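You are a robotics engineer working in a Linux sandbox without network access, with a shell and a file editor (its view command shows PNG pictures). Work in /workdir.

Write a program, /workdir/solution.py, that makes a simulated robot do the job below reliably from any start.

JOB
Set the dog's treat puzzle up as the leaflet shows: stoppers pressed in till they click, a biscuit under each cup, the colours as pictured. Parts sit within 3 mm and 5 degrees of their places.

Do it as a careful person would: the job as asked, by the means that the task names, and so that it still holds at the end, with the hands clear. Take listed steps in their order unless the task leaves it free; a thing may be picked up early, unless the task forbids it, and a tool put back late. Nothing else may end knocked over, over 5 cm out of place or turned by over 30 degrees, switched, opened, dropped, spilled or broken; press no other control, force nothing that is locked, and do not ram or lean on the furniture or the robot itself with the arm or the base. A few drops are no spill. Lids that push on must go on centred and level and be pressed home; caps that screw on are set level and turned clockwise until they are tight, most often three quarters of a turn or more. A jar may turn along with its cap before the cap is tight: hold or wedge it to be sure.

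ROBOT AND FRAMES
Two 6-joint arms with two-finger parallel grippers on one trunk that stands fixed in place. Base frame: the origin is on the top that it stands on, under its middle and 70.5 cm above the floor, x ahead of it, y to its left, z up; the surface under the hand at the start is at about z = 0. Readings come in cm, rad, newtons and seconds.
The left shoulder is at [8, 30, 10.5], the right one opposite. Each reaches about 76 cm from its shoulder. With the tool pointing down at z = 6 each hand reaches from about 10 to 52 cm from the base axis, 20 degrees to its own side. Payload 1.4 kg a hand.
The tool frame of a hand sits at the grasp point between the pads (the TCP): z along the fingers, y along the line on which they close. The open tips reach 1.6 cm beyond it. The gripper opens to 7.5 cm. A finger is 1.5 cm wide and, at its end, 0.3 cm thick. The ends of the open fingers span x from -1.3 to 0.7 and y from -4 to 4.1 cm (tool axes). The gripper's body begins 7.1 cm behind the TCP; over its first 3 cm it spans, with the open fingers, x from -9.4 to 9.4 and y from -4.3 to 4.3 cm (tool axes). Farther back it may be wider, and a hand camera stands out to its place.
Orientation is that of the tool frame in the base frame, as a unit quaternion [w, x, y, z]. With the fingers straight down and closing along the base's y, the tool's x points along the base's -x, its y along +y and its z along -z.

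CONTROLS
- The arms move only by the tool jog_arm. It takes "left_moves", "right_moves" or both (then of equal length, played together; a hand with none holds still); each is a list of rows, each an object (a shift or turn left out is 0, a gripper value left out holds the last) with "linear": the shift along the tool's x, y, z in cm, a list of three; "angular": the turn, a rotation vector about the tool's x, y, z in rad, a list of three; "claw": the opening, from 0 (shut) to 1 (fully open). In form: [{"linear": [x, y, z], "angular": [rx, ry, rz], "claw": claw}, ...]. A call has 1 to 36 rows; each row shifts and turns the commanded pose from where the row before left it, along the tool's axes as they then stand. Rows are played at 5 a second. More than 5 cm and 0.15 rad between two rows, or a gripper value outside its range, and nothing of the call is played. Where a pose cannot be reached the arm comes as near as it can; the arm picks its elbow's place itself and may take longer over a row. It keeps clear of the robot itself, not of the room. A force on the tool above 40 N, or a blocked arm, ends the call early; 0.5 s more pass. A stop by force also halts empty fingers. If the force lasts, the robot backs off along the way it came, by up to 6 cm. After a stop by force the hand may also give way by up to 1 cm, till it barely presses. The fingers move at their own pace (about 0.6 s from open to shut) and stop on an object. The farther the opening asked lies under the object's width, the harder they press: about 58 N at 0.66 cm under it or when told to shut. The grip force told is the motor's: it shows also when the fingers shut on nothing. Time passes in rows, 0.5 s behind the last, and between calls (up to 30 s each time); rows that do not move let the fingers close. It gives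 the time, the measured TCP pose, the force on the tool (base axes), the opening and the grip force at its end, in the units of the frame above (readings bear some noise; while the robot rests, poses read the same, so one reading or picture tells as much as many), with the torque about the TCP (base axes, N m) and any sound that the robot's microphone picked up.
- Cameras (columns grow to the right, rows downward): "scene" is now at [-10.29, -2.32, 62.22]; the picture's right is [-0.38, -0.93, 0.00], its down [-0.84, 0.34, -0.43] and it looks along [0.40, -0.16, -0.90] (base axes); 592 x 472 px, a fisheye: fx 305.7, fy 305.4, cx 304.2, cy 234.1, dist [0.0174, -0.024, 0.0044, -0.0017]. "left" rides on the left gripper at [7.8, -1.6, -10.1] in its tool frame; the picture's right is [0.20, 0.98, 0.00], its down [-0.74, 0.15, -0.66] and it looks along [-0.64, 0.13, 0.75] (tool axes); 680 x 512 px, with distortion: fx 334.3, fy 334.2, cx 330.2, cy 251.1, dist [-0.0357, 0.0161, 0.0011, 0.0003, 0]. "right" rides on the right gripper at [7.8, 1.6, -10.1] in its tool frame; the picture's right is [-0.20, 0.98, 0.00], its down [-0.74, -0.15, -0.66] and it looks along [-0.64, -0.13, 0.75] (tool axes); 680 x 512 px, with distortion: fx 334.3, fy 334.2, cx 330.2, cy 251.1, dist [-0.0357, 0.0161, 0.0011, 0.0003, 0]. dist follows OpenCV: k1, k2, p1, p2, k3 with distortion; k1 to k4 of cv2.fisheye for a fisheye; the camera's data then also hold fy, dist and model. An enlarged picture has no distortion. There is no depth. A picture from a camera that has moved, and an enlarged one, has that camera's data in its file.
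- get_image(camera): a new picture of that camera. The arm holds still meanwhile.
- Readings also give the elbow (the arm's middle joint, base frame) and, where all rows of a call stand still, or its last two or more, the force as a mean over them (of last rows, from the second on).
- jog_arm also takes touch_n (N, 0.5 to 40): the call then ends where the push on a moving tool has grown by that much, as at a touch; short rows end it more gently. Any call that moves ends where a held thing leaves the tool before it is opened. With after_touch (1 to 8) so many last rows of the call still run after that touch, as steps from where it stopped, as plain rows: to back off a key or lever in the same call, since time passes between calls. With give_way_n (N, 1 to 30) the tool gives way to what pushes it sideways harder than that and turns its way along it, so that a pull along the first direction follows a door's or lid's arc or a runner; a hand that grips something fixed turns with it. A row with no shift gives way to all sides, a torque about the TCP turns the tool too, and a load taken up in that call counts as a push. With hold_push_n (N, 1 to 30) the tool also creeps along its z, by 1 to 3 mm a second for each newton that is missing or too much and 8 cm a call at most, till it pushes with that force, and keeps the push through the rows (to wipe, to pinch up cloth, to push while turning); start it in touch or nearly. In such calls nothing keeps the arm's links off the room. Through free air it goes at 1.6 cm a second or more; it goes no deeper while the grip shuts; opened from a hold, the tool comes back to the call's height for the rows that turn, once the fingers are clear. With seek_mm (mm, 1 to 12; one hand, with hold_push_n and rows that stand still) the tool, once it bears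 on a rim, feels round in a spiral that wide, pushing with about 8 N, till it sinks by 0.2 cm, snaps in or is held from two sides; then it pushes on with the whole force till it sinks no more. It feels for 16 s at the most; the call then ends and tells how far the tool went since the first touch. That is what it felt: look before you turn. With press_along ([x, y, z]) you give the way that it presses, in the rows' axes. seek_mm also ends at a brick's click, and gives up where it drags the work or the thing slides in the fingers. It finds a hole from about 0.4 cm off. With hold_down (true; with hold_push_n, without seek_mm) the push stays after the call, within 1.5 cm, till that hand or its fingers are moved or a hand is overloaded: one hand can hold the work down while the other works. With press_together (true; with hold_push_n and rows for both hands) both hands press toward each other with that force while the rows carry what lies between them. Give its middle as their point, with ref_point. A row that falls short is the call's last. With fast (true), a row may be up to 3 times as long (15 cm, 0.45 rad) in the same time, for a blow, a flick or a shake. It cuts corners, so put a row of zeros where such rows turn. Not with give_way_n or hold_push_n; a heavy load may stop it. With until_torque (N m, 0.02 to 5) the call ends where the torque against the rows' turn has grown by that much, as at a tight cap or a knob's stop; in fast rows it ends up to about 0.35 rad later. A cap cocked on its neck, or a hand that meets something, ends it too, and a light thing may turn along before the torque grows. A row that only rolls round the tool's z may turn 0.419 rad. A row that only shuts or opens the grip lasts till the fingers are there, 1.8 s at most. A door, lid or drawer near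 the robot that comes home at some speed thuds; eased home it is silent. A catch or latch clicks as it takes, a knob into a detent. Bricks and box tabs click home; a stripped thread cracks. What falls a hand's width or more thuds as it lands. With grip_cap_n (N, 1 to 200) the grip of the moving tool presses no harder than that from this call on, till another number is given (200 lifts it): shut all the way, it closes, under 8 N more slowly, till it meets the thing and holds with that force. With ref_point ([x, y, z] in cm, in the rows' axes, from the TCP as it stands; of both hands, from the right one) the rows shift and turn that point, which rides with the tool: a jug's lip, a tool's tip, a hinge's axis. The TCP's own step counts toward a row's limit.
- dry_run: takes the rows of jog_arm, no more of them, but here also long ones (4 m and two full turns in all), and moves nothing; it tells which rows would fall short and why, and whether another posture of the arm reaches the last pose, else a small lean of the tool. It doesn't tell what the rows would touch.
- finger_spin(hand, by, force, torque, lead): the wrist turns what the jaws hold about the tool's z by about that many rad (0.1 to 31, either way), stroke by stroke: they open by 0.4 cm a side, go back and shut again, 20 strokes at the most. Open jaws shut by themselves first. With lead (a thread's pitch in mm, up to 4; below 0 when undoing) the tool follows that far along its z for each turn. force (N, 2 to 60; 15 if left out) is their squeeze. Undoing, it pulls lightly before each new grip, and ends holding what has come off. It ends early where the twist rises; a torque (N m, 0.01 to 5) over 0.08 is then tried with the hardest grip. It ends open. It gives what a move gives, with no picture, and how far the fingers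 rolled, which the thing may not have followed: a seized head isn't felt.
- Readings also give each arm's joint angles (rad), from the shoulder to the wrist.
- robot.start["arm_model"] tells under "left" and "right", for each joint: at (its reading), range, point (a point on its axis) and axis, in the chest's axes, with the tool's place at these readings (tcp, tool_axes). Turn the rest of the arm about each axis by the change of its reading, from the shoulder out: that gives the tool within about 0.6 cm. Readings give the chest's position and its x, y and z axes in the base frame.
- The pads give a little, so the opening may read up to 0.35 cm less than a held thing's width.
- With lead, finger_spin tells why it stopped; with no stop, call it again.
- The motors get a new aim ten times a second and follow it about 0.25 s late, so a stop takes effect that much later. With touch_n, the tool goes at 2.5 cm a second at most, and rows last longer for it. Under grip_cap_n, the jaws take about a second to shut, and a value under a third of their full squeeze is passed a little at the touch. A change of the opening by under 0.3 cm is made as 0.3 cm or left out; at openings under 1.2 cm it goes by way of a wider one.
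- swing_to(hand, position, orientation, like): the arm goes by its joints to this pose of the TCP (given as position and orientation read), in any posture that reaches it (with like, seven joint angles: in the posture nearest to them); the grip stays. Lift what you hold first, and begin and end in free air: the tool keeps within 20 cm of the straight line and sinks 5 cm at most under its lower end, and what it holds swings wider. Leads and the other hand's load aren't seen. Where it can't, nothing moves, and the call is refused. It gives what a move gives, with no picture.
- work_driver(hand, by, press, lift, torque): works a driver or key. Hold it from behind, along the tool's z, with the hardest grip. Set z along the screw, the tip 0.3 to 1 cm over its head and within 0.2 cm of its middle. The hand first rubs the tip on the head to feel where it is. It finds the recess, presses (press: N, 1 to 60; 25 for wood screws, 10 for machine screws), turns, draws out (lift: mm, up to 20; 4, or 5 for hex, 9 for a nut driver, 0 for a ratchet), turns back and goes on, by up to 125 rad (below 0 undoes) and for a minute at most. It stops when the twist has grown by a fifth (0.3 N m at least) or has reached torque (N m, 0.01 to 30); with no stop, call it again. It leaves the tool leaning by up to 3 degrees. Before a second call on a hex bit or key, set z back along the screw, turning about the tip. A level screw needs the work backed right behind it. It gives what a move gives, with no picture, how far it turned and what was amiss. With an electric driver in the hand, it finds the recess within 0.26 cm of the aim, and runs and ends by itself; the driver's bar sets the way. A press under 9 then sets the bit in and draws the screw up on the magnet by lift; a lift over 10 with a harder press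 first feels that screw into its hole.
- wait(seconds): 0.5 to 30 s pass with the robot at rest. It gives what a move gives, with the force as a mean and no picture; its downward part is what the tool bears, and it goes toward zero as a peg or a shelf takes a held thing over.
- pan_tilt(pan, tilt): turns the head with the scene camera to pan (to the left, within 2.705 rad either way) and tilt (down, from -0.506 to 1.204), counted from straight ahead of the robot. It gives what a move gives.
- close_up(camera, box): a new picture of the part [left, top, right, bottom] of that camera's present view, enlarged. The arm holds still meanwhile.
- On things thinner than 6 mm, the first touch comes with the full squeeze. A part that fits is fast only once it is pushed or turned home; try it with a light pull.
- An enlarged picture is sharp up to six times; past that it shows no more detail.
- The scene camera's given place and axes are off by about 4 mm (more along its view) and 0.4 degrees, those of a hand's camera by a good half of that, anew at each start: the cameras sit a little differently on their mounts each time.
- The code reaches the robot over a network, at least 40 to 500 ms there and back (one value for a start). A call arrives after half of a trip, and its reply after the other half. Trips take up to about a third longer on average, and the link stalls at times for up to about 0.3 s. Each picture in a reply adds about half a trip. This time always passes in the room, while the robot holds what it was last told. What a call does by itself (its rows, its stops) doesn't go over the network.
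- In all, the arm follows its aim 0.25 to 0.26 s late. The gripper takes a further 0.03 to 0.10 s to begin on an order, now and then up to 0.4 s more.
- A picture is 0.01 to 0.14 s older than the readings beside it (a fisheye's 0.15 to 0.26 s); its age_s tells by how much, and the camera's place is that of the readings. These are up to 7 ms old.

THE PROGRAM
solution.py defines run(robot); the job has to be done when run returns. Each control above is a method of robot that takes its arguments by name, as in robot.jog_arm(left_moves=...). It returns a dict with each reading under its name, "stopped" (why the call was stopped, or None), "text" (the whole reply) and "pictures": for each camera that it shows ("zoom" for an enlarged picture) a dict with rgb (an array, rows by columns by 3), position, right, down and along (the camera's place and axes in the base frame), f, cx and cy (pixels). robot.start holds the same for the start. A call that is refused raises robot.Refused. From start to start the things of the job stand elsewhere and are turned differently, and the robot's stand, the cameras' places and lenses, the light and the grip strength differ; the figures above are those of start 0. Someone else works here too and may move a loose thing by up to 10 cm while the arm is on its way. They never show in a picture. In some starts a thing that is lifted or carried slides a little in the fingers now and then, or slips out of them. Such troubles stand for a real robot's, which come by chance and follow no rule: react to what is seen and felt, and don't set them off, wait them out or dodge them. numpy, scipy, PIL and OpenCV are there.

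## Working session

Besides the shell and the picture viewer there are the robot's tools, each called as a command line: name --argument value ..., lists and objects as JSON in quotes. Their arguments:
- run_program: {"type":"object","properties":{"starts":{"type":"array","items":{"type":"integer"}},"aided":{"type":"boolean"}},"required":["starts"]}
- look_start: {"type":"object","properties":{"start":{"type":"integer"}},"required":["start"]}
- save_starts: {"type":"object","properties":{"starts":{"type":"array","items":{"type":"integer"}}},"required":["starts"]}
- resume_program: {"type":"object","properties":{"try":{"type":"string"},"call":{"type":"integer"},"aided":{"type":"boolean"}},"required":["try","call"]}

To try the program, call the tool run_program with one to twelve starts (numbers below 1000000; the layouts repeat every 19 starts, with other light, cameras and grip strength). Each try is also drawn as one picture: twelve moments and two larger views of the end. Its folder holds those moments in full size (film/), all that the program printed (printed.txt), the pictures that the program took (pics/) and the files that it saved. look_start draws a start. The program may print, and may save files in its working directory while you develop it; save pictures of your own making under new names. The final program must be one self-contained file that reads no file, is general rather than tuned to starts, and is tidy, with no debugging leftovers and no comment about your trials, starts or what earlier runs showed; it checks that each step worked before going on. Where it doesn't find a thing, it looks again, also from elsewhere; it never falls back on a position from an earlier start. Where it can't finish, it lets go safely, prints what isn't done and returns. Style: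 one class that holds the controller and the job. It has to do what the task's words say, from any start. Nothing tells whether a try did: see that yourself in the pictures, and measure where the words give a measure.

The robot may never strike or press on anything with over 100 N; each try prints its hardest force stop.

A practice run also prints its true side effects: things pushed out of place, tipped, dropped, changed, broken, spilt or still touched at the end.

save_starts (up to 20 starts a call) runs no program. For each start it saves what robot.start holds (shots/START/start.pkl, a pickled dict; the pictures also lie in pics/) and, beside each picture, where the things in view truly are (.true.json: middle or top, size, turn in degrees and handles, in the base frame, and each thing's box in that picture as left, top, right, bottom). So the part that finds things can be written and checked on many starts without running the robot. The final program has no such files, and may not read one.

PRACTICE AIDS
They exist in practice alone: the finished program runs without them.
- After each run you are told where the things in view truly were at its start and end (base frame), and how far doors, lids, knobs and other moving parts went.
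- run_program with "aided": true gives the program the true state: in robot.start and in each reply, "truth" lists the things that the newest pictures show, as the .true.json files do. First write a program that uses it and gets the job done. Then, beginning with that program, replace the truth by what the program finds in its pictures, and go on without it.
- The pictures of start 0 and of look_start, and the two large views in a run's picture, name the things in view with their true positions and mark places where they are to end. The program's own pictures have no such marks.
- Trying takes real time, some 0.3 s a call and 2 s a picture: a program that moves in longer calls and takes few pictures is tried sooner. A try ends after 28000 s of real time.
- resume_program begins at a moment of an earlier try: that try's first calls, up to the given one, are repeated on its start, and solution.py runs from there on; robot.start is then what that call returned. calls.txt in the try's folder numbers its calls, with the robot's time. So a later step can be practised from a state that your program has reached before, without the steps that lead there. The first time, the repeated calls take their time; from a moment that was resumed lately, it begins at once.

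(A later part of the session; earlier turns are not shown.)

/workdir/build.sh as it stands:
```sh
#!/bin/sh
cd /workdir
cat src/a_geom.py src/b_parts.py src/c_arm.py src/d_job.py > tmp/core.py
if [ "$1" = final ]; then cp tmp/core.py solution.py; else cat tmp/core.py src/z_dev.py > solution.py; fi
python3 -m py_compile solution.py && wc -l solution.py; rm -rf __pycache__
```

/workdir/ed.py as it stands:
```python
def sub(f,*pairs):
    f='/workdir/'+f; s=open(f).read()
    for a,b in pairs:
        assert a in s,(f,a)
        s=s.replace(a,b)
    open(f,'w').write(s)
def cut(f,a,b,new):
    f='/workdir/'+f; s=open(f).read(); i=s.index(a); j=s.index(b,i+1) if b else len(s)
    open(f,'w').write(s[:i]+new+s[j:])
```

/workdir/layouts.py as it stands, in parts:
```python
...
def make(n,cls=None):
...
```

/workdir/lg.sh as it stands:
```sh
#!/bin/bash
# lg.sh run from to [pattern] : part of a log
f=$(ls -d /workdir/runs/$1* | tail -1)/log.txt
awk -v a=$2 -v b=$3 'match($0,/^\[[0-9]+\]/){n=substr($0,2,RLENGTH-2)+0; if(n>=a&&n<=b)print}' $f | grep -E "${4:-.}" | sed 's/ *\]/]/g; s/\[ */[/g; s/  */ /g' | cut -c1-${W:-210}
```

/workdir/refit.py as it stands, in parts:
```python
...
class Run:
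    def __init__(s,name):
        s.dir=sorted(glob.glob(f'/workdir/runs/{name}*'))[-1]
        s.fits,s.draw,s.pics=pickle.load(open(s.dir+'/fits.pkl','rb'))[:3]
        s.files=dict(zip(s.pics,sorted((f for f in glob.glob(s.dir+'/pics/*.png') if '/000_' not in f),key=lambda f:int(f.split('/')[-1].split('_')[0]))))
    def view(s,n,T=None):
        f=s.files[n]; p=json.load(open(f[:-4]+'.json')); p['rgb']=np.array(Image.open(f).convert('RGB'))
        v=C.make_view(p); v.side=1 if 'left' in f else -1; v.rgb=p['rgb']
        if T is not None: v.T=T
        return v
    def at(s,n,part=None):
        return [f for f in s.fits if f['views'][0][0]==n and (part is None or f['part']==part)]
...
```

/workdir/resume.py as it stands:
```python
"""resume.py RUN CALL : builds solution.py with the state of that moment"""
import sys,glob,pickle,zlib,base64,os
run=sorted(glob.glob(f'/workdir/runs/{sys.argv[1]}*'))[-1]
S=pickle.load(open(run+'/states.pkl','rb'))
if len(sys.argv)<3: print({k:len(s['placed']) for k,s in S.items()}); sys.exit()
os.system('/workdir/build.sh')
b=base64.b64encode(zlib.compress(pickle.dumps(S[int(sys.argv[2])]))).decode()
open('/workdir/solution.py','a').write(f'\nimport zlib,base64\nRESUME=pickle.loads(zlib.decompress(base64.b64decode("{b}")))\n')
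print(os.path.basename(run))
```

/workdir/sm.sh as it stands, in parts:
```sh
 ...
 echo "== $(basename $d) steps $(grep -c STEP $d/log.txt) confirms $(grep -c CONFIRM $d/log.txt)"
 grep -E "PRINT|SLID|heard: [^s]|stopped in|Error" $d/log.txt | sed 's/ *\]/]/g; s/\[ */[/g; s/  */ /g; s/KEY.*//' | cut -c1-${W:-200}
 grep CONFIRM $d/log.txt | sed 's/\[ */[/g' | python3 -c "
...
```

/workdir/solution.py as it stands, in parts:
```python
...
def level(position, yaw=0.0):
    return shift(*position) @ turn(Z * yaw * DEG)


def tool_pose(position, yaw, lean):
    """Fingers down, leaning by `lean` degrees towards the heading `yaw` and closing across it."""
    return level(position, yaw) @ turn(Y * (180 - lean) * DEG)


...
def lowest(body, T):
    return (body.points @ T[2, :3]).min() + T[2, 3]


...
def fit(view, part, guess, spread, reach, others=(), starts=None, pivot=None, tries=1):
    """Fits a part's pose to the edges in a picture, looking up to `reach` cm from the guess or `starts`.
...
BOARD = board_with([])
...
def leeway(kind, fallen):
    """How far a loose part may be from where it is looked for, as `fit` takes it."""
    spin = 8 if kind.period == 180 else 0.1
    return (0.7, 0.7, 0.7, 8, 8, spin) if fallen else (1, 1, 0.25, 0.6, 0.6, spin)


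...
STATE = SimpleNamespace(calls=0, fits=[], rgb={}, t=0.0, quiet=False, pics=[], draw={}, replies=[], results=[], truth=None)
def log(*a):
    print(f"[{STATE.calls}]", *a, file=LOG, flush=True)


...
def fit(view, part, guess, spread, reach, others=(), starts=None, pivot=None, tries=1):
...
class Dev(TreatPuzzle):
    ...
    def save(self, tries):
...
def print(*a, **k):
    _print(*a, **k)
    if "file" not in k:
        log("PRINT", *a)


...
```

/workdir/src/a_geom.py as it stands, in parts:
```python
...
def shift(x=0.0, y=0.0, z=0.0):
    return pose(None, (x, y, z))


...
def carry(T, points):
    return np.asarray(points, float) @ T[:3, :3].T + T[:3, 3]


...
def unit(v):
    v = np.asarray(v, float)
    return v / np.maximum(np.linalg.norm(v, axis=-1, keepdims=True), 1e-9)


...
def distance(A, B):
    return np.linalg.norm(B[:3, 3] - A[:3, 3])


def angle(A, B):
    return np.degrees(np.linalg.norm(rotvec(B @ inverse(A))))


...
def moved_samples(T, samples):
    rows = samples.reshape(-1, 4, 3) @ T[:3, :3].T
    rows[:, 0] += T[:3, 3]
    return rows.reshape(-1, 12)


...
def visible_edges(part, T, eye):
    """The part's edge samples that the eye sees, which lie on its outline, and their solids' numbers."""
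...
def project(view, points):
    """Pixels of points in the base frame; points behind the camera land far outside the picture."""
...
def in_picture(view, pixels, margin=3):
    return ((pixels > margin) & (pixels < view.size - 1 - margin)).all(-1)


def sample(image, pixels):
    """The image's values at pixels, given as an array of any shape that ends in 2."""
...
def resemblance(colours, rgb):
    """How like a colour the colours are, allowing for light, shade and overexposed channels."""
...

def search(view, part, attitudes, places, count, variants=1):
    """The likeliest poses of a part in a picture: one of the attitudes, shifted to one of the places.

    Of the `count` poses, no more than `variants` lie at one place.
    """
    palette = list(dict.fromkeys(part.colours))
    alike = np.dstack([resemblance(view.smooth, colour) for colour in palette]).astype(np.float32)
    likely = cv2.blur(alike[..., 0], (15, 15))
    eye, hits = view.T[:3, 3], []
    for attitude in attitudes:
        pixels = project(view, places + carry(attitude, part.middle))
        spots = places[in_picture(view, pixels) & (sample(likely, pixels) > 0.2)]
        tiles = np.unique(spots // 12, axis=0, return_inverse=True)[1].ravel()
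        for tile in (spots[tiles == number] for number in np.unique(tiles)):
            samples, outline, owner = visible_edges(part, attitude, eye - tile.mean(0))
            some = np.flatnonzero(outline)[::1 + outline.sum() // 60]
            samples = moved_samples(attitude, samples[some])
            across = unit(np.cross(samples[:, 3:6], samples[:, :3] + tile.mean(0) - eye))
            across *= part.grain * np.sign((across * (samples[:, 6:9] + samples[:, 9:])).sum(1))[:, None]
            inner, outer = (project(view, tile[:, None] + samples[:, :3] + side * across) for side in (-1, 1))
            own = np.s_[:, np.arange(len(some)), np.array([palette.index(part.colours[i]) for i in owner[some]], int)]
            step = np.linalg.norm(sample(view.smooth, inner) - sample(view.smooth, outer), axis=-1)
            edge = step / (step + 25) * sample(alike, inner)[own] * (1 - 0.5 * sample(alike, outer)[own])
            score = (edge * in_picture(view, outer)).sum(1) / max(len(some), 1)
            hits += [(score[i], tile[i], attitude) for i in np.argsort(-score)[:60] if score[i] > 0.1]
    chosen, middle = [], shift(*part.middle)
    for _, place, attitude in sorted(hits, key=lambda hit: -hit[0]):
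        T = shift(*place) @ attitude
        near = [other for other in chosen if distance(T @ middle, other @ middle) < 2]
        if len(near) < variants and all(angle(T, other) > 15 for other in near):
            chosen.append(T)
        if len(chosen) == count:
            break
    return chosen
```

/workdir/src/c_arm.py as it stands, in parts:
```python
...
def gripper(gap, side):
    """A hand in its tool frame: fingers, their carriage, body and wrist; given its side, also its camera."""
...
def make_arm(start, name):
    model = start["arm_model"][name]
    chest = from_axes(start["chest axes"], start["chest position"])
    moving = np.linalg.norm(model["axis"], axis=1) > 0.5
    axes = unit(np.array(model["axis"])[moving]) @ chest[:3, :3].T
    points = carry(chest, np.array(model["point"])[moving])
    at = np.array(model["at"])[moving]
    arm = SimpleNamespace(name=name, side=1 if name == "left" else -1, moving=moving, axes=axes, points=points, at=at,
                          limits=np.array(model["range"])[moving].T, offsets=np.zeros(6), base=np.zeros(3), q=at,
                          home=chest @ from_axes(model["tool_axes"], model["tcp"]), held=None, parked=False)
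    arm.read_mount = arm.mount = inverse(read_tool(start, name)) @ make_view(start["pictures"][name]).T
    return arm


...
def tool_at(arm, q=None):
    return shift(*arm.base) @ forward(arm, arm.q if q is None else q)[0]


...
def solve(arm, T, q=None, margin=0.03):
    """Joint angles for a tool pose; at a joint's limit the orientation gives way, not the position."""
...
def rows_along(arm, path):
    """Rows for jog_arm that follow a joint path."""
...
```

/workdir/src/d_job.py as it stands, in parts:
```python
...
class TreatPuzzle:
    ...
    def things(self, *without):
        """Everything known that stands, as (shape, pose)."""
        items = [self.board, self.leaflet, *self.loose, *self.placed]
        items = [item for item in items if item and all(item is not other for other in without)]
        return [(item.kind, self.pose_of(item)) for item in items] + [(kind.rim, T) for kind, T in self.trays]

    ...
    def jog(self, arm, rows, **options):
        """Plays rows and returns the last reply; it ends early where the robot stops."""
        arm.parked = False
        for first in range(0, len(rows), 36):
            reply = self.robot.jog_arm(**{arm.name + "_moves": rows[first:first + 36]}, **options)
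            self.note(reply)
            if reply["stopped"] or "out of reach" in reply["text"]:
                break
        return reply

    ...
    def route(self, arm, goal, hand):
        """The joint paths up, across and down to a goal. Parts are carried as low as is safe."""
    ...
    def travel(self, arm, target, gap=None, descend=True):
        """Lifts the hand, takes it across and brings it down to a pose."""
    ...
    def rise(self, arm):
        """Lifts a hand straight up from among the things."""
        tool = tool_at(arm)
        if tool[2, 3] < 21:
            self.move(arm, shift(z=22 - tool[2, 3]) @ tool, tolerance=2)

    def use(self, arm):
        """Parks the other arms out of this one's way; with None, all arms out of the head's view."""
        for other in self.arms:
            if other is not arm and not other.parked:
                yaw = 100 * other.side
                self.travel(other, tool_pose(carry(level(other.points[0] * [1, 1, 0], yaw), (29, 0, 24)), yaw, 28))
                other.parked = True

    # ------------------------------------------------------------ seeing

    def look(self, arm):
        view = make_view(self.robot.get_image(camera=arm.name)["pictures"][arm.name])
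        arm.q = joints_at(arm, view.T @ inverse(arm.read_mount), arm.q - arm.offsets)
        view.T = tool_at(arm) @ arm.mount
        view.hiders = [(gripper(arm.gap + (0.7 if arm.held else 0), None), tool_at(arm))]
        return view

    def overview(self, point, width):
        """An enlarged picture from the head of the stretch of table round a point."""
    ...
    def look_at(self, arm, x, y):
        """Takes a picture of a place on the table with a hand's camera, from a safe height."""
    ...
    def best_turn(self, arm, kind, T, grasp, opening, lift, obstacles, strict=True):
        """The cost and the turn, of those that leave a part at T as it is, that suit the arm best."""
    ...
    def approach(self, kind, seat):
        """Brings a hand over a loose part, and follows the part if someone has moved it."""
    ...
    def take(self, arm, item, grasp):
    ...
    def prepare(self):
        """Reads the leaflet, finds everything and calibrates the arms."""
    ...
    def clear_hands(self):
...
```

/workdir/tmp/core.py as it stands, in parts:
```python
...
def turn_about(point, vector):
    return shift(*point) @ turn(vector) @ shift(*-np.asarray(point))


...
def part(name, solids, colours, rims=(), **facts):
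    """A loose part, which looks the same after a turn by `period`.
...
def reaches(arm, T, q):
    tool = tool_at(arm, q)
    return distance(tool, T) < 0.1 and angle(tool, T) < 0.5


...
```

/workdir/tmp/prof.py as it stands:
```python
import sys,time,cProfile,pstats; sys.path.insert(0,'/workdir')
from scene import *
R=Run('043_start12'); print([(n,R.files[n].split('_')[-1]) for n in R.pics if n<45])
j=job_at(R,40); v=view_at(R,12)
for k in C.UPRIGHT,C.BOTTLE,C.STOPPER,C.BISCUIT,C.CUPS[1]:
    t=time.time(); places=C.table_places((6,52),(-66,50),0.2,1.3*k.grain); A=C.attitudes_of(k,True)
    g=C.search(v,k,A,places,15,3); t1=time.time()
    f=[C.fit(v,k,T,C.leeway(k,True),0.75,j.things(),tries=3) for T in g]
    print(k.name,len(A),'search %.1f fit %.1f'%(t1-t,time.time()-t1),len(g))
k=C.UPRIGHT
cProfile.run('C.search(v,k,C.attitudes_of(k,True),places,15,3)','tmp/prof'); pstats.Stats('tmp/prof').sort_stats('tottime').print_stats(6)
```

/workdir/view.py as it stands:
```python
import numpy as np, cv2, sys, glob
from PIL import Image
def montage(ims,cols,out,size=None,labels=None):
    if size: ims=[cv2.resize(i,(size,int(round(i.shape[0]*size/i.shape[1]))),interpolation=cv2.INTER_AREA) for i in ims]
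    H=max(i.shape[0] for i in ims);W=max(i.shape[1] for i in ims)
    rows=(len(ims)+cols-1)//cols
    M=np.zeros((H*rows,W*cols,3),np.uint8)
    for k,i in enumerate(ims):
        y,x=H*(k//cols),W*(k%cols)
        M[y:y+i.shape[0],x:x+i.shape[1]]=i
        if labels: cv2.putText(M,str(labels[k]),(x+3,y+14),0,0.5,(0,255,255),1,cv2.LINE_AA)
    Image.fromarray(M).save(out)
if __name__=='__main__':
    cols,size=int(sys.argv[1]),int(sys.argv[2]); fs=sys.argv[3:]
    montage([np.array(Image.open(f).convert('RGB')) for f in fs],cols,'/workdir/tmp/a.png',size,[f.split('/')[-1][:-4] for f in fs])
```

```bash
cd /workdir && python3 - <<'E'
from ed import *
cut('src/a_geom.py','def search(view',None,'''def search(view, part, attitudes, places, count, variants=1):
    """The likeliest poses of a part in a picture: one of the attitudes, shifted to one of the places.

    Of the `count` poses, no more than `variants` lie at one place.
    """
    palette = list(dict.fromkeys(part.colours))
    alike = np.dstack([resemblance(view.smooth, colour) for colour in palette]).astype(np.float32)
    likely = cv2.blur(alike[..., 0], (15, 15))

    def rate(spots, samples, colours):
        """For each spot, how well the outline's samples part the colours inside from others outside."""
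        across = unit(np.cross(samples[:, 3:6], samples[:, :3] + spots.mean(0) - eye))
        across *= part.grain * np.sign((across * (samples[:, 6:9] + samples[:, 9:])).sum(1))[:, None]
        inner, outer = (project(view, spots[:, None] + samples[:, :3] + side * across) for side in (-1, 1))
        own = np.s_[:, np.arange(len(colours)), colours]
        step = np.linalg.norm(sample(view.smooth, inner) - sample(view.smooth, outer), axis=-1)
        edge = step / (step + 25) * sample(alike, inner)[own] * (1 - 0.5 * sample(alike, outer)[own])
        return (edge * in_picture(view, outer)).sum(1) / max(len(colours), 1)

    eye, hits = view.T[:3, 3], []
    tiles = np.unique(places // 15, axis=0, return_inverse=True)[1].ravel()
    for attitude in attitudes:
        pixels = project(view, places + carry(attitude, part.middle))
        possible = in_picture(view, pixels) & (sample(likely, pixels) > 0.2)
        for tile in np.unique(tiles[possible]):
            spots = places[possible & (tiles == tile)]
            samples, outline, owner = visible_edges(part, attitude, eye - spots.mean(0))
            for most in 14, 60:
                some = np.flatnonzero(outline)[::1 + outline.sum() // most]
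                colours = np.array([palette.index(part.colours[i]) for i in owner[some]], int)
                scores = rate(spots, moved_samples(attitude, samples[some]), colours)
                best = np.argsort(-scores)[:100]
                spots, scores = spots[best], scores[best]
            hits += [(score, spot, attitude) for score, spot in zip(scores[:40], spots) if score > 0.1]
    chosen, middle = [], shift(*part.middle)
    for _, place, attitude in sorted(hits, key=lambda hit: -hit[0])[:2000]:
        T = shift(*place) @ attitude
        near = [other for other in chosen if distance(T @ middle, other @ middle) < 2]
        if len(near) < variants and all(angle(T, other) > 15 for other in near):
            chosen.append(T)
        if len(chosen) == count:
            break
    return chosen
''')
E
./build.sh; python3 tmp/prof.py 2>&1 | grep -v '^$' | cut -c1-150
```

```text
1803 solution.py
[(6, 'zoom.png'), (8, 'zoom.png'), (10, 'zoom.png'), (12, 'zoom.png'), (14, 'zoom.png'), (17, 'left.png'), (19, 'left.png'), (21, 'left.png'), (26, 'r
upright 166 search 11.5 fit 2.0 15
bottle 116 search 10.3 fit 2.7 15
stopper 26 search 1.1 fit 1.7 15
biscuit 25 search 1.6 fit 0.9 15
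yellow cup 39 search 2.0 fit 1.9 15
Fri Jan  1 04:03:03 2027    tmp/prof
         2292258 function calls in 11.611 seconds
   Ordered by: internal time
   List reduced from 162 to 6 due to restriction <6>
   ncalls  tottime  percall  cumtime  percall filename:lineno(function)
    96137    2.153    0.000    2.153    0.000 {method 'reduce' of 'numpy.ufunc' objects}
    20822    1.728    0.000    1.728    0.000 {remap}
    10494    1.687    0.000    2.951    0.000 /workdir/tmp/core.py:291(project)
    13408    0.947    0.000    0.950    0.000 /workdir/tmp/core.py:55(carry)
    15492    0.866    0.000    3.616    0.000 /workdir/tmp/core.py:495(<genexpr>)
        1    0.472    0.472   11.590   11.590 /workdir/tmp/core.py:482(search)
```

```bash
cd /workdir && python3 - <<'E'
from ed import *
cut('src/d_job.py','    def use(self, arm):','    # ------------------------------------------------------------ seeing','''    def use(self, arm):
        """Parks the other arms out of this one's way; with None, all arms out of the head's view."""
        swing, radius = (100, 29) if arm else (70, 23)
        for other in self.arms:
            if other is not arm and other.parked != swing:
                yaw = swing * other.side
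                place = carry(level(other.points[0] * [1, 1, 0], yaw), (radius, 0, 23))
                self.travel(other, tool_pose(place, yaw, 26))
                other.parked = swing

''')
sub('src/d_job.py',('        arm.parked = False\n','        arm.parked = None\n'))
sub('src/c_arm.py',('parked=False','parked=None'))
E
cat > tmp/scatter.py <<'E'


class Dev(Dev):
    def track(self, view, item, reach):
        r = fit(view, item.kind, item.T, leeway(item.kind, item.fallen), reach, self.things(item), tries=5)
        if r.share > 0.3 and r.sight > 0.3:
            item.T = r.T
        return r.share > 0.3

    def build(self):
        self.prepare()
        rng = np.random.default_rng(int(abs(self.board.T[0, 3] * 100)))
        self.save(0)
        for n in (0, 3, 1, 4, 5, 7, 10, 6, 8):
            kind, seat = self.steps[n]
            try:
                arm, item, grasp = self.approach(kind, seat)
                self.take(arm, item, grasp)
                goal = self.board.T @ seat
                _, twist = self.best_turn(arm, kind, goal, grasp, 0.8, kind.hover, [], False)
                up, across, down = self.route(arm, solve(arm, shift(z=kind.hover) @ goal @ twist @ grasp.T), gripper(arm.gap, arm.side))
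                path = up + across[:1 + int(len(across) * rng.uniform(0.2, 0.8))]
                rows = rows_along(arm, path)
                rows[-1]["claw"] = 1.0
                T = tool_at(arm, path[-1]) @ item.grip
                log("DROP", kind.name, carry(T, kind.middle), "low %.1f" % lowest(kind, T))
                arm.held = None
                self.jog(arm, rows + [{}, {}])
                self.rise(arm)
            except RuntimeError as e:
                print("Setback", e)
                arm.held = None
                self.clear_hands()
        self.save(0)
        for point in (29, 23, 2), (29, -42, 4), (26, -9, 2):
            log("VIEW", STATE.calls); self.keep(self.overview(point, 48))
        left, right = self.arms
        for arm, x, y in [(right, 28, -42), (right, 22, -54), (right, 36, -12), (right, 18, -16), (right, 30, -26), (left, 28, 26), (left, 22, 2), (left, 38, 6), (left, 28, 12)]:
            self.keep(self.look_at(arm, x, y))
        self.use(None)

    def keep(self, view):
        fit(view, BOARD, self.board.T, (1, 1, 1, 1, 1, 1), 0.5)
E
./build.sh && cat tmp/scatter.py >> solution.py
```

```text
1805 solution.py
```

run_program --starts '[12,17,1,2]' --aided true

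```text
start 12: the program ran to its end; ended at 590 s after 192 calls; force stops 0; side effects: none; picture: runs/045_start12/film.png
truly, at the start (base frame, cm): puzzle board middle [31.2, -7.9, 1.2], turned -91.0 degrees; puzzle upright middle [35.3, -34.7, 7.6], turned -87.0 degrees; puzzle upright middle [35.7, -42.2, 7.6], turned -87.0 degrees; puzzle upright middle [36.1, -49.7, 7.6], turned -87.0 degrees; treat bottle middle [25.4, -36.5, 4.7], turned -87.0 degrees; treat bottle middle [26.1, -48.9, 4.7], turned -87.0 degrees; dog biscuit middle [24.6, 35.2, 1.3], turned -92.0 degrees; hiding cup middle [35.8, 25.8, 3.3], turned -92.0 degrees; dog biscuit middle [24.4, 29.0, 1.3], turned -92.0 degrees; hiding cup middle [35.5, 17.5, 3.3], turned -92.0 degrees; dog biscuit middle [24.2, 22.8, 1.3], turned -92.0 degrees; hiding cup middle [36.1, 34.1, 3.3], turned -92.0 degrees; bottle stopper middle [22.3, 15.2, 1.4], turned -92.0 degrees; bottle stopper middle [29.4, 12.5, 1.4], turned -92.0 degrees; treat tray middle [29.7, 23.5, 0.6], turned -92.0 degrees; treat puzzle leaflet middle [54.0, 18.0, 13.3], turned -90.0 degrees
truly, at the end (base frame, cm): puzzle board middle [31.2, -7.9, 1.2], turned -91.0 degrees; puzzle upright middle [35.4, -34.7, 7.6], turned -87.0 degrees; puzzle upright middle [35.8, -42.2, 7.6], turned -87.0 degrees; puzzle upright middle [36.1, -49.7, 7.6], turned -87.0 degrees; treat bottle middle [25.4, -36.5, 4.7], turned -87.0 degrees; treat bottle middle [29.7, -41.8, 2.5], turned 162.0 degrees; dog biscuit middle [24.6, 35.2, 1.3], turned -92.0 degrees; hiding cup middle [35.8, 25.8, 3.3], turned -92.0 degrees; dog biscuit middle [27.5, 27.1, 1.3], turned -63.0 degrees; hiding cup middle [35.5, 17.5, 3.3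], turned -92.0 degrees; dog biscuit middle [31.4, 16.7, 1.9], turned 34.0 degrees; hiding cup middle [43.2, -2.4, 3.5], turned -79.0 degrees; bottle stopper middle [23.5, 14.5, 1.4], turned -89.0 degrees; bottle stopper middle [33.1, 6.7, 1.8], turned -92.0 degrees; coffee mill crank middle [29.0, -78.7, 19.8], turned to 0.0 degrees (shut 0.0, open 360.0); upright tray middle [30.6, -42.5, 1.0], turned -87.0 degrees
truly, parts that move: coffee mill crank turns from 0 (shut) to 360 (open) degrees: 0 at the start, 0 to 0 on the way, 0 at the end; coffee mill drawer slides from 0 (shut) to 75 (open) mm: 0 at the start, 0 to 0 on the way, 0 at the end
Setback the upright has moved
Setback the fingers missed the upright
Setback no bottle is to be seen where one was expected
The puzzle is set up.
calls 192 real 587 s, cpu 93 s

start 17: the program ran to its end; ended at 524 s after 188 calls; force stops 0; side effects: tp bottle1 was dropped, not set down; tp upright1 was dropped, not set down; tp bottle0 was dropped, not set down; picture: runs/045_start17/film.png
truly, at the start (base frame, cm): puzzle board middle [22.7, -3.2, 1.2], turned -98.0 degrees; puzzle upright middle [31.9, -27.7, 7.6], turned -90.0 degrees; puzzle upright middle [31.9, -35.2, 7.6], turned -90.0 degrees; puzzle upright middle [31.9, -42.7, 7.6], turned -90.0 degrees; treat bottle middle [21.9, -29.0, 4.7], turned -90.0 degrees; hiding cup middle [31.0, 30.4, 3.3], turned -93.0 degrees; dog biscuit middle [19.7, 33.8, 1.3], turned -93.0 degrees; hiding cup middle [30.5, 22.1, 3.3], turned -93.0 degrees; dog biscuit middle [19.3, 27.7, 1.3], turned -93.0 degrees; hiding cup middle [31.5, 38.7, 3.3], turned -93.0 degrees; bottle stopper middle [17.2, 20.2, 1.4], turned -93.0 degrees; bottle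 stopper middle [24.2, 17.2, 1.4], turned -93.0 degrees; treat puzzle leaflet middle [49.0, 23.0, 13.3], turned -90.0 degrees; upright tray middle [26.7, -35.2, 1.0], turned -90.0 degrees; treat tray middle [24.9, 28.2, 0.6], turned -93.0 degrees; coffee pad middle [35.0, -57.5, 1.8], turned 0.0 degrees
truly, at the end (base frame, cm): puzzle board middle [22.7, -3.2, 1.2], turned -98.0 degrees; puzzle upright middle [36.1, 7.6, 0.8], turned -67.0 degrees; puzzle upright middle [34.2, -18.2, 2.6], turned 0.0 degrees; puzzle upright middle [31.9, -42.7, 7.6], turned -90.0 degrees; treat bottle middle [46.5, -13.0, 2.1], turned 85.0 degrees; treat bottle middle [39.4, -28.5, 3.0], turned -88.0 degrees; dog biscuit middle [20.0, 40.0, 1.3], turned -93.0 degrees; hiding cup middle [30.9, 30.4, 3.3], turned -93.0 degrees; dog biscuit middle [28.0, 18.7, 1.3], turned -139.0 degrees; hiding cup middle [30.5, 22.1, 3.3], turned -93.0 degrees; dog biscuit middle [26.1, 2.6, 3.3], turned -167.0 degrees; hiding cup middle [38.9, 30.5, 3.8], turned -105.0 degrees; bottle stopper middle [19.4, 16.7, 1.4], turned -91.0 degrees; bottle stopper middle [24.5, 15.5, 1.4], turned -87.0 degrees; coffee mill crank middle [24.0, -73.7, 19.8], turned to 0.0 degrees (shut 0.0, open 360.0); coffee mill middle [24.0, -67.0, 8.3], turned -90.0 degrees
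truly, parts that move: coffee mill crank turns from 0 (shut) to 360 (open) degrees: 0 at the start, 0 to 0 on the way, 0 at the end; coffee mill drawer slides from 0 (shut) to 75 (open) mm: 0 at the start, 0 to 0 on the way, 0 at the end
The puzzle is set up.
calls 188 real 556 s, cpu 83 s

start 1: the program ran to its end; ended at 551 s after 184 calls; force stops 0; side effects: tp upright1 was dropped, not set down; tp bottle1 was dropped, not set down; tp bottle0 was dropped, not set down; picture: runs/045_start1/film.png
truly, at the start (base frame, cm): puzzle board middle [28.3, -8.1, 1.2], turned -94.0 degrees; puzzle upright middle [36.3, -34.8, 7.6], turned -88.0 degrees; puzzle upright middle [36.4, -42.4, 7.6], turned -89.0 degrees; puzzle upright middle [36.6, -49.9, 7.6], turned -89.0 degrees; treat bottle middle [26.3, -36.3, 4.7], turned -89.0 degrees; dog biscuit middle [26.2, 35.1, 1.3], turned -91.0 degrees; hiding cup middle [37.5, 26.0, 3.3], turned -91.0 degrees; dog biscuit middle [26.1, 28.9, 1.3], turned -91.0 degrees; hiding cup middle [37.4, 17.7, 3.3], turned -91.0 degrees; dog biscuit middle [26.0, 22.7, 1.3], turned -91.0 degrees; hiding cup middle [37.7, 34.3, 3.3], turned -91.0 degrees; bottle stopper middle [24.2, 15.1, 1.4], turned -91.0 degrees; bottle stopper middle [31.4, 12.5, 1.4], turned -91.0 degrees; treat tray middle [31.5, 23.5, 0.6], turned -91.0 degrees; treat puzzle leaflet middle [54.0, 18.0, 13.3], turned -90.0 degrees; upright tray middle [31.2, -42.5, 1.0], turned -89.0 degrees
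truly, at the end (base frame, cm): puzzle board middle [28.3, -8.1, 1.2], turned -94.0 degrees; puzzle upright middle [35.8, -25.2, 2.5], turned -89.0 degrees; puzzle upright middle [37.5, -40.0, 2.8], turned -180.0 degrees; puzzle upright middle [36.6, -49.9, 7.6], turned -89.0 degrees; treat bottle middle [28.2, -39.0, 2.5], turned -1.0 degrees; treat bottle middle [41.7, -34.0, 3.3], turned -151.0 degrees; dog biscuit middle [26.2, 35.1, 1.3], turned -91.0 degrees; hiding cup middle [37.5, 25.9, 3.3], turned -91.0 degrees; dog biscuit middle [29.5, 23.5, 1.3], turned -104.0 degrees; hiding cup middle [37.4, 17.7, 3.3], turned -91.0 degrees; dog biscuit middle [29.2, 14.8, 1.3], turned -91.0 degrees; hiding cup middle [39.5, 31.1, 3.3], turned -97.0 degrees; bottle stopper middle [34.0, -7.5, 3.4], turned -69.0 degrees; bottle stopper middle [34.5, 9.2, 2.1], turned 95.0 degrees; coffee mill drawer middle [26.8, -72.0, 3.2], slid to 0.0 (shut 0.0, open 7.5); coffee mill middle [29.0, -72.0, 8.3], turned -90.0 degrees
truly, parts that move: coffee mill crank turns from 0 (shut) to 360 (open) degrees: 0 at the start, 0 to 0 on the way, 0 at the end; coffee mill drawer slides from 0 (shut) to 75 (open) mm: 0 at the start, 0 to 0 on the way, 0 at the end
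Setback no biscuit is to be seen where one was expected
The puzzle is set up.
calls 184 real 572 s, cpu 99 s

start 2: the program ran to its end; ended at 607 s after 191 calls; force stops 0; side effects: none; picture: runs/045_start2/film.png
truly, at the start (base frame, cm): puzzle board middle [28.3, -14.4, 1.2], turned -90.0 degrees; puzzle upright middle [36.1, -41.1, 7.6], turned -91.0 degrees; puzzle upright middle [36.0, -48.6, 7.6], turned -91.0 degrees; puzzle upright middle [35.9, -56.1, 7.6], turned -91.0 degrees; treat bottle middle [26.1, -42.3, 4.7], turned -91.0 degrees; treat bottle middle [25.9, -54.7, 4.7], turned -91.0 degrees; dog biscuit middle [24.0, 29.2, 1.3], turned -87.0 degrees; hiding cup middle [36.0, 20.9, 3.3], turned -87.0 degrees; dog biscuit middle [24.4, 23.0, 1.3], turned -87.0 degrees; hiding cup middle [36.5, 12.6, 3.3], turned -87.0 degrees; dog biscuit middle [24.8, 16.8, 1.3], turned -87.0 degrees; hiding cup middle [35.5, 29.2, 3.3], turned -87.0 degrees; bottle stopper middle [23.5, 9.1, 1.4], turned -87.0 degrees; bottle stopper middle [30.9, 7.1, 1.4], turned -87.0 degrees; upright tray middle [30.8, -48.5, 1.0], turned -91.0 degrees; treat tray middle [30.2, 18.1, 0.6], turned -87.0 degrees
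truly, at the end (base frame, cm): puzzle board middle [28.3, -14.4, 1.2], turned -90.0 degrees; puzzle upright middle [36.1, -41.1, 7.6], turned -91.0 degrees; puzzle upright middle [36.1, -48.7, 7.6], turned -91.0 degrees; puzzle upright middle [35.9, -56.1, 7.6], turned -91.0 degrees; treat bottle middle [27.5, -40.6, 4.7], turned -77.0 degrees; treat bottle middle [32.0, -45.3, 6.1], turned -15.0 degrees; dog biscuit middle [24.0, 29.2, 1.3], turned -87.0 degrees; hiding cup middle [36.0, 20.9, 3.3], turned -87.0 degrees; dog biscuit middle [29.9, 10.3, 1.3], turned -109.0 degrees; hiding cup middle [36.5, 12.6, 3.3], turned -87.0 degrees; dog biscuit middle [28.8, -11.6, 3.3], turned 90.0 degrees; hiding cup middle [42.6, 25.3, 2.3], turned 146.0 degrees; bottle stopper middle [29.1, -5.7, 3.4], turned -147.0 degrees; bottle stopper middle [34.3, -15.8, 3.4], turned -55.0 degrees; upright tray middle [30.8, -48.5, 1.0], turned -91.0 degrees; coffee mill middle [29.0, -77.0, 8.3], turned -90.0 degrees
truly, parts that move: coffee mill drawer slides from 0 (shut) to 75 (open) mm: 0 at the start, 0 to 0 on the way, 0 at the end; coffee mill crank turns from 0 (shut) to 360 (open) degrees: 0 at the start, 0 to 0 on the way, 0 at the end
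Setback the upright has moved
Setback the upright has moved
The puzzle is set up.
calls 191 real 585 s, cpu 79 s
```

```bash
cd /workdir; for s in 12 17 1 2; do echo == $s; grep -E "DROP|PRINT|VIEW|SURVEY" runs/045_start$s/log.txt | sed 's/ *\]/]/g; s/\[ */[/g; s/  */ /g' | cut -c1-110; done; python3 - <<'E'
import sys; sys.path.insert(0,'/workdir')
from refit import *
from view import montage
ims=[];ns=[]
for s in 12,17,1,2:
    R=Run(f'045_start{s}'); z=[n for n in R.pics if 'zoom' in R.files[n]][-3:]
    for n in z: ims.append(np.array(Image.open(R.files[n]).convert('RGB'))); ns.append(f'{s}:{n}')
montage(ims,3,'/workdir/tmp/a.png',500,ns)
E
```

```text
== 12
[14] SURVEY 74s {'bottle': 2} [(array([29.28, 23.34]), 178)]
[67] PRINT Setback the upright has moved
[82] DROP bottle [34.63 -38.96 26.] low 21.6
[92] PRINT Setback the fingers missed the upright
[97] PRINT Setback no bottle is to be seen where one was expected
[108] DROP stopper [33.46 5.19 21.62] low 20.6
[119] DROP biscuit [30.69 7.06 23.52] low 22.6
[131] DROP blue cup [40.55 -0.79 22.99] low 19.8
[145] DROP stopper [24.68 12.83 19.91] low 18.8
[159] DROP biscuit [26.73 26.52 20.82] low 19.9
[160] VIEW 160
[164] VIEW 164
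[166] VIEW 166
[192] PRINT The puzzle is set up.
[192] PRINT calls 192 real 587 s, cpu 93 s
== 17
[14] SURVEY 74s {'upright': 1, 'bottle': 1, 'biscuit': 1} []
[65] DROP upright [31.69 -1.21 18.84] low 11.7
[76] DROP bottle [30.47 -14.11 28.83] low 24.2
[86] DROP upright [34.57 -23.94 29.78] low 22.5
[96] DROP bottle [28.94 -32.46 26.21] low 21.7
[109] DROP stopper [25.25 13.19 21.14] low 20.0
[123] DROP biscuit [24.27 2.65 27.05] low 25.9
[133] DROP blue cup [35.97 28.44 22.24] low 19.4
[144] DROP stopper [18.99 16.89 28.69] low 27.2
[156] DROP biscuit [27.31 18.77 25.7] low 24.6
[157] VIEW 157
[161] VIEW 161
[163] VIEW 163
[188] PRINT The puzzle is set up.
[188] PRINT calls 188 real 556 s, cpu 83 s
== 1
[14] SURVEY 73s {'upright': 2, 'bottle': 2} [(array([31.15, 24.33]), 179)]
[64] DROP upright [38.13 -30.76 18.12] low 11.0
[75] DROP bottle [30.01 -31.56 26.06] low 21.5
[85] DROP upright [39.6 -35.88 29.91] low 22.7
[95] DROP bottle [35.66 -25.9 25.35] low 20.9
[108] DROP stopper [34.29 2.82 20.89] low 19.9
[111] PRINT Setback no biscuit is to be seen where one was expected
[125] DROP blue cup [40.45 30.12 21.74] low 18.9
[138] DROP stopper [33.89 -7.46 20.46] low 19.5
[152] DROP biscuit [30.56 22.27 21.32] low 20.4
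[153] VIEW 153
[157] VIEW 157
[159] VIEW 159
[184] PRINT The puzzle is set up.
[184] PRINT calls 184 real 572 s, cpu 99 s
== 2
[14] SURVEY 75s {'upright': 1, 'bottle': 2} [(array([29.91, 18.6]), 2)]
[44] PRINT Setback the upright has moved
[61] DROP bottle [28.28 -39.29 11.56] low 7.2
[68] PRINT Setback the upright has moved
[83] DROP bottle [33.62 -42.23 25.62] low 21.2
[99] DROP stopper [32.36 -7.7 20.77] low 19.7
[116] DROP biscuit [26.44 -17.33 24.41] low 23.5
[129] DROP blue cup [39.94 14.18 24.39] low 21.5
[145] DROP stopper [34.52 -16.05 20.15] low 19.1
[159] DROP biscuit [30.36 9.24 23.76] low 22.8
[160] VIEW 160
[164] VIEW 164
[166] VIEW 166
[191] PRINT The puzzle is set up.
[191] PRINT calls 191 real 585 s, cpu 79 s
```

View /workdir/tmp/a.png

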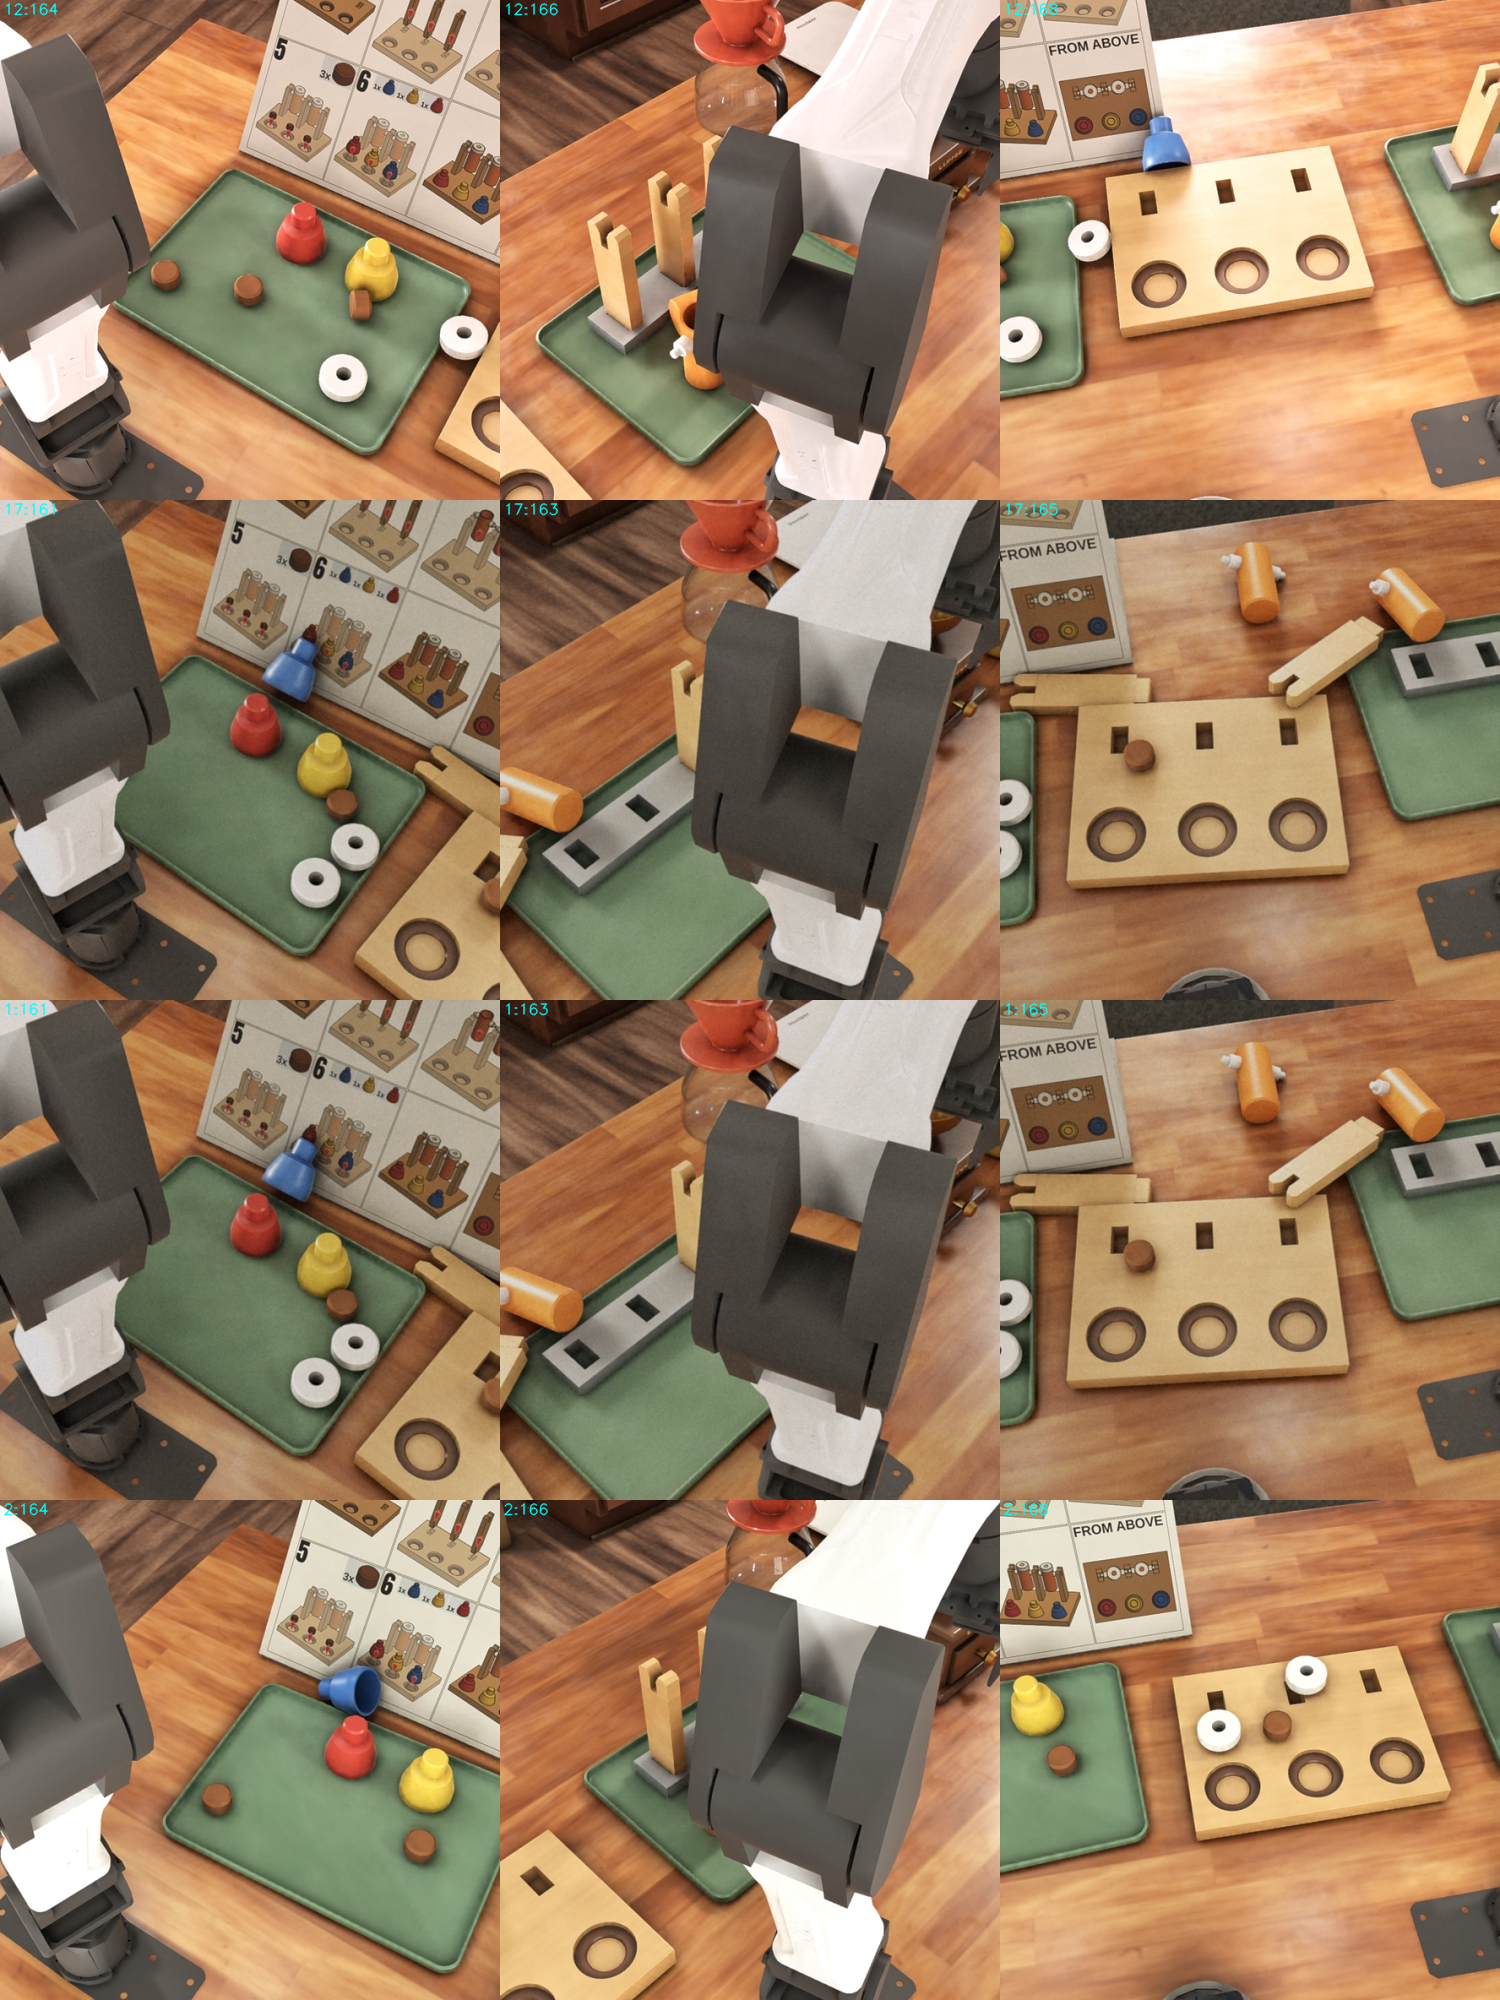

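```bash
cd /workdir && sed -i "s|s.dir=sorted(glob.glob(f'/workdir/runs/{name}\*'))\[-1\]|s.dir=sorted(glob.glob(f'/workdir/runs/{name}') or glob.glob(f'/workdir/runs/{name}*'))[-1]|" refit.py && sed -i "s|run=sorted(glob.glob(f'/workdir/runs/{sys.argv\[1\]}\*'))\[-1\]|run=sorted(glob.glob(f'/workdir/runs/{sys.argv[1]}') or glob.glob(f'/workdir/runs/{sys.argv[1]}*'))[-1]|" show.py resume.py && sed -i 's#f=$(ls -d /workdir/runs/$1\* | tail -1)/log.txt#f=$(ls -d /workdir/runs/$1 /workdir/runs/$1* 2>/dev/null | head -1)/log.txt#' lg.sh; W=150 ./lg.sh 045_start2 38 68 'fit upr|PLAN|PRINT' | tail -9; W=150 ./lg.sh 045_start12 58 92 'fit upr|PLAN|PRINT' | tail -9; python3 - <<'E'
import sys; sys.path.insert(0,'/workdir')
from layouts import *
j=make(0); arm=j.arms[1]; head=np.array([-10.3,-2.3,62.2])
def elbow(q):
    T=np.eye(4)
    for i in range(2): T=T@C.turn_about(arm.points[i],arm.axes[i]*(q[i]-arm.at[i]))
    return C.carry(T,arm.points[2])
for sw,r,z,l in (100,29,24,28),(100,38,28,15),(100,36,26,12),(105,40,28,20),(110,38,28,18),(105,42,28,22):
    T=C.tool_pose(C.carry(C.level(arm.points[0]*[1,1,0],-sw),(r,0,z)),-sw,l); q=C.solve(arm,T); e=elbow(q)
    print(sw,r,z,l,C.reaches(arm,T,q),np.degrees(q),'tcp',T[:3,3],'elbow',e,'shadow',head+(e-head)*62.2/(62.2-e[2]))
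E
```

```text
[39] PLAN upright [25.16 -2.19 2.37] right yaw -0 lean 15 0.2s
[41] fit upright share 0.42 sight 1.00 col 0.84 at [24.48 -1.98 2.74] yaw -0.4 tilt 0.9 d [-0.69 0.21 0.37 -0.93 0.49 0.06]
[44] fit upright share 0.27 sight 1.00 col 0.87 at [24. -2. 2.69] yaw -0.3 tilt 0.8 d [-0.48 -0.01 -0.05 0. -0.39 0.07]
[44] PRINT Setback the upright has moved
[49] PLAN bottle [25.95 -41.84 7.31] right yaw -91 lean 17 0.2s
[63] PLAN upright [24.48 -1.98 2.74] right yaw -0 lean 15 0.0s
[65] fit upright share 0.40 sight 1.00 col 0.87 at [24.57 -1.96 2.78] yaw -0.3 tilt 2.4 d [0.09 0.02 0.04 -1.44 0.37 0.07]
[68] fit upright share 0.24 sight 1.00 col 0.91 at [24.38 -1.84 2.78] yaw -0.4 tilt 2.8 d [-0.18 0.12 0. -0.43 -0.03 -0.04]
[68] PRINT Setback the upright has moved
[62] PLAN upright [23.38 3.86 2.4] left yaw -2 lean 15 0.1s
[64] fit upright share 0.31 sight 0.90 col 0.74 at [23.59 3.98 2.28] yaw 0.0 tilt 0.8 d [0.21 0.12 -0.13 -1.78 -0.65 1.42]
[67] fit upright share 0.20 sight 0.81 col 0.79 at [23.65 3.73 1.96] yaw -1.1 tilt 0.4 d [0.06 -0.25 -0.31 0.2 0.29 -1.11]
[67] PRINT Setback the upright has moved
[72] PLAN bottle [25.32 -48.9 7.09] right yaw -87 lean 23 0.2s
[83] PLAN upright [23.59 3.98 2.28] right yaw 0 lean 16 0.1s
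[85] fit upright share 0.51 sight 0.91 col 0.88 at [23.81 3.95 2.04] yaw -1.2 tilt 1.2 d [0.22 -0.03 -0.24 1.39 -0.12 -1.27]
[88] fit upright share 0.32 sight 0.92 col 0.83 at [23.96 4.03 1.82] yaw -1.2 tilt 1.4 d [0.15 0.08 -0.22 -0.38 -0.53 0.08]
[92] PRINT Setback the fingers missed the upright
100 29 24 28 True [-100.01   -7.14   86.04   73.09   89.99   -0.01] tcp [  0.95 -58.57  24.  ] elbow [  6.22 -28.75  36.69] shadow [ 29.98 -66.78   0.  ]
100 38 28 15 False [-100.     19.11   46.37   86.28   89.99   -0.  ] tcp [ -0.61 -67.43  28.  ] elbow [  4.15 -40.49  35.44] shadow [ 23.28 -91.06  -0.  ]
100 36 26 12 False [-100.     16.35   54.14   86.28   89.99   -0.01] tcp [ -0.26 -65.46  26.  ] elbow [  4.36 -39.3   35.83] shadow [ 24.27 -89.56   0.  ]
105 40 28 20 False [-105.     23.31   40.58   86.28   89.99   -0.  ] tcp [ -4.36 -68.65  28.  ] elbow [  2.77 -42.03  34.74] shadow [ 19.31 -92.3    0.  ]
110 38 28 18 False [-110.     19.11   46.27   86.28   89.99   -0.  ] tcp [ -7.01 -65.72  28.  ] elbow [  2.36 -40.01  35.44] shadow [ 19.11 -89.95   0.  ]
105 42 28 22 False [-105.     27.62   34.5    86.28   89.99   -0.  ] tcp [ -4.88 -70.58  28.  ] elbow [  2.31 -43.76  33.89] shadow [ 17.4  -93.39   0.  ]
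```

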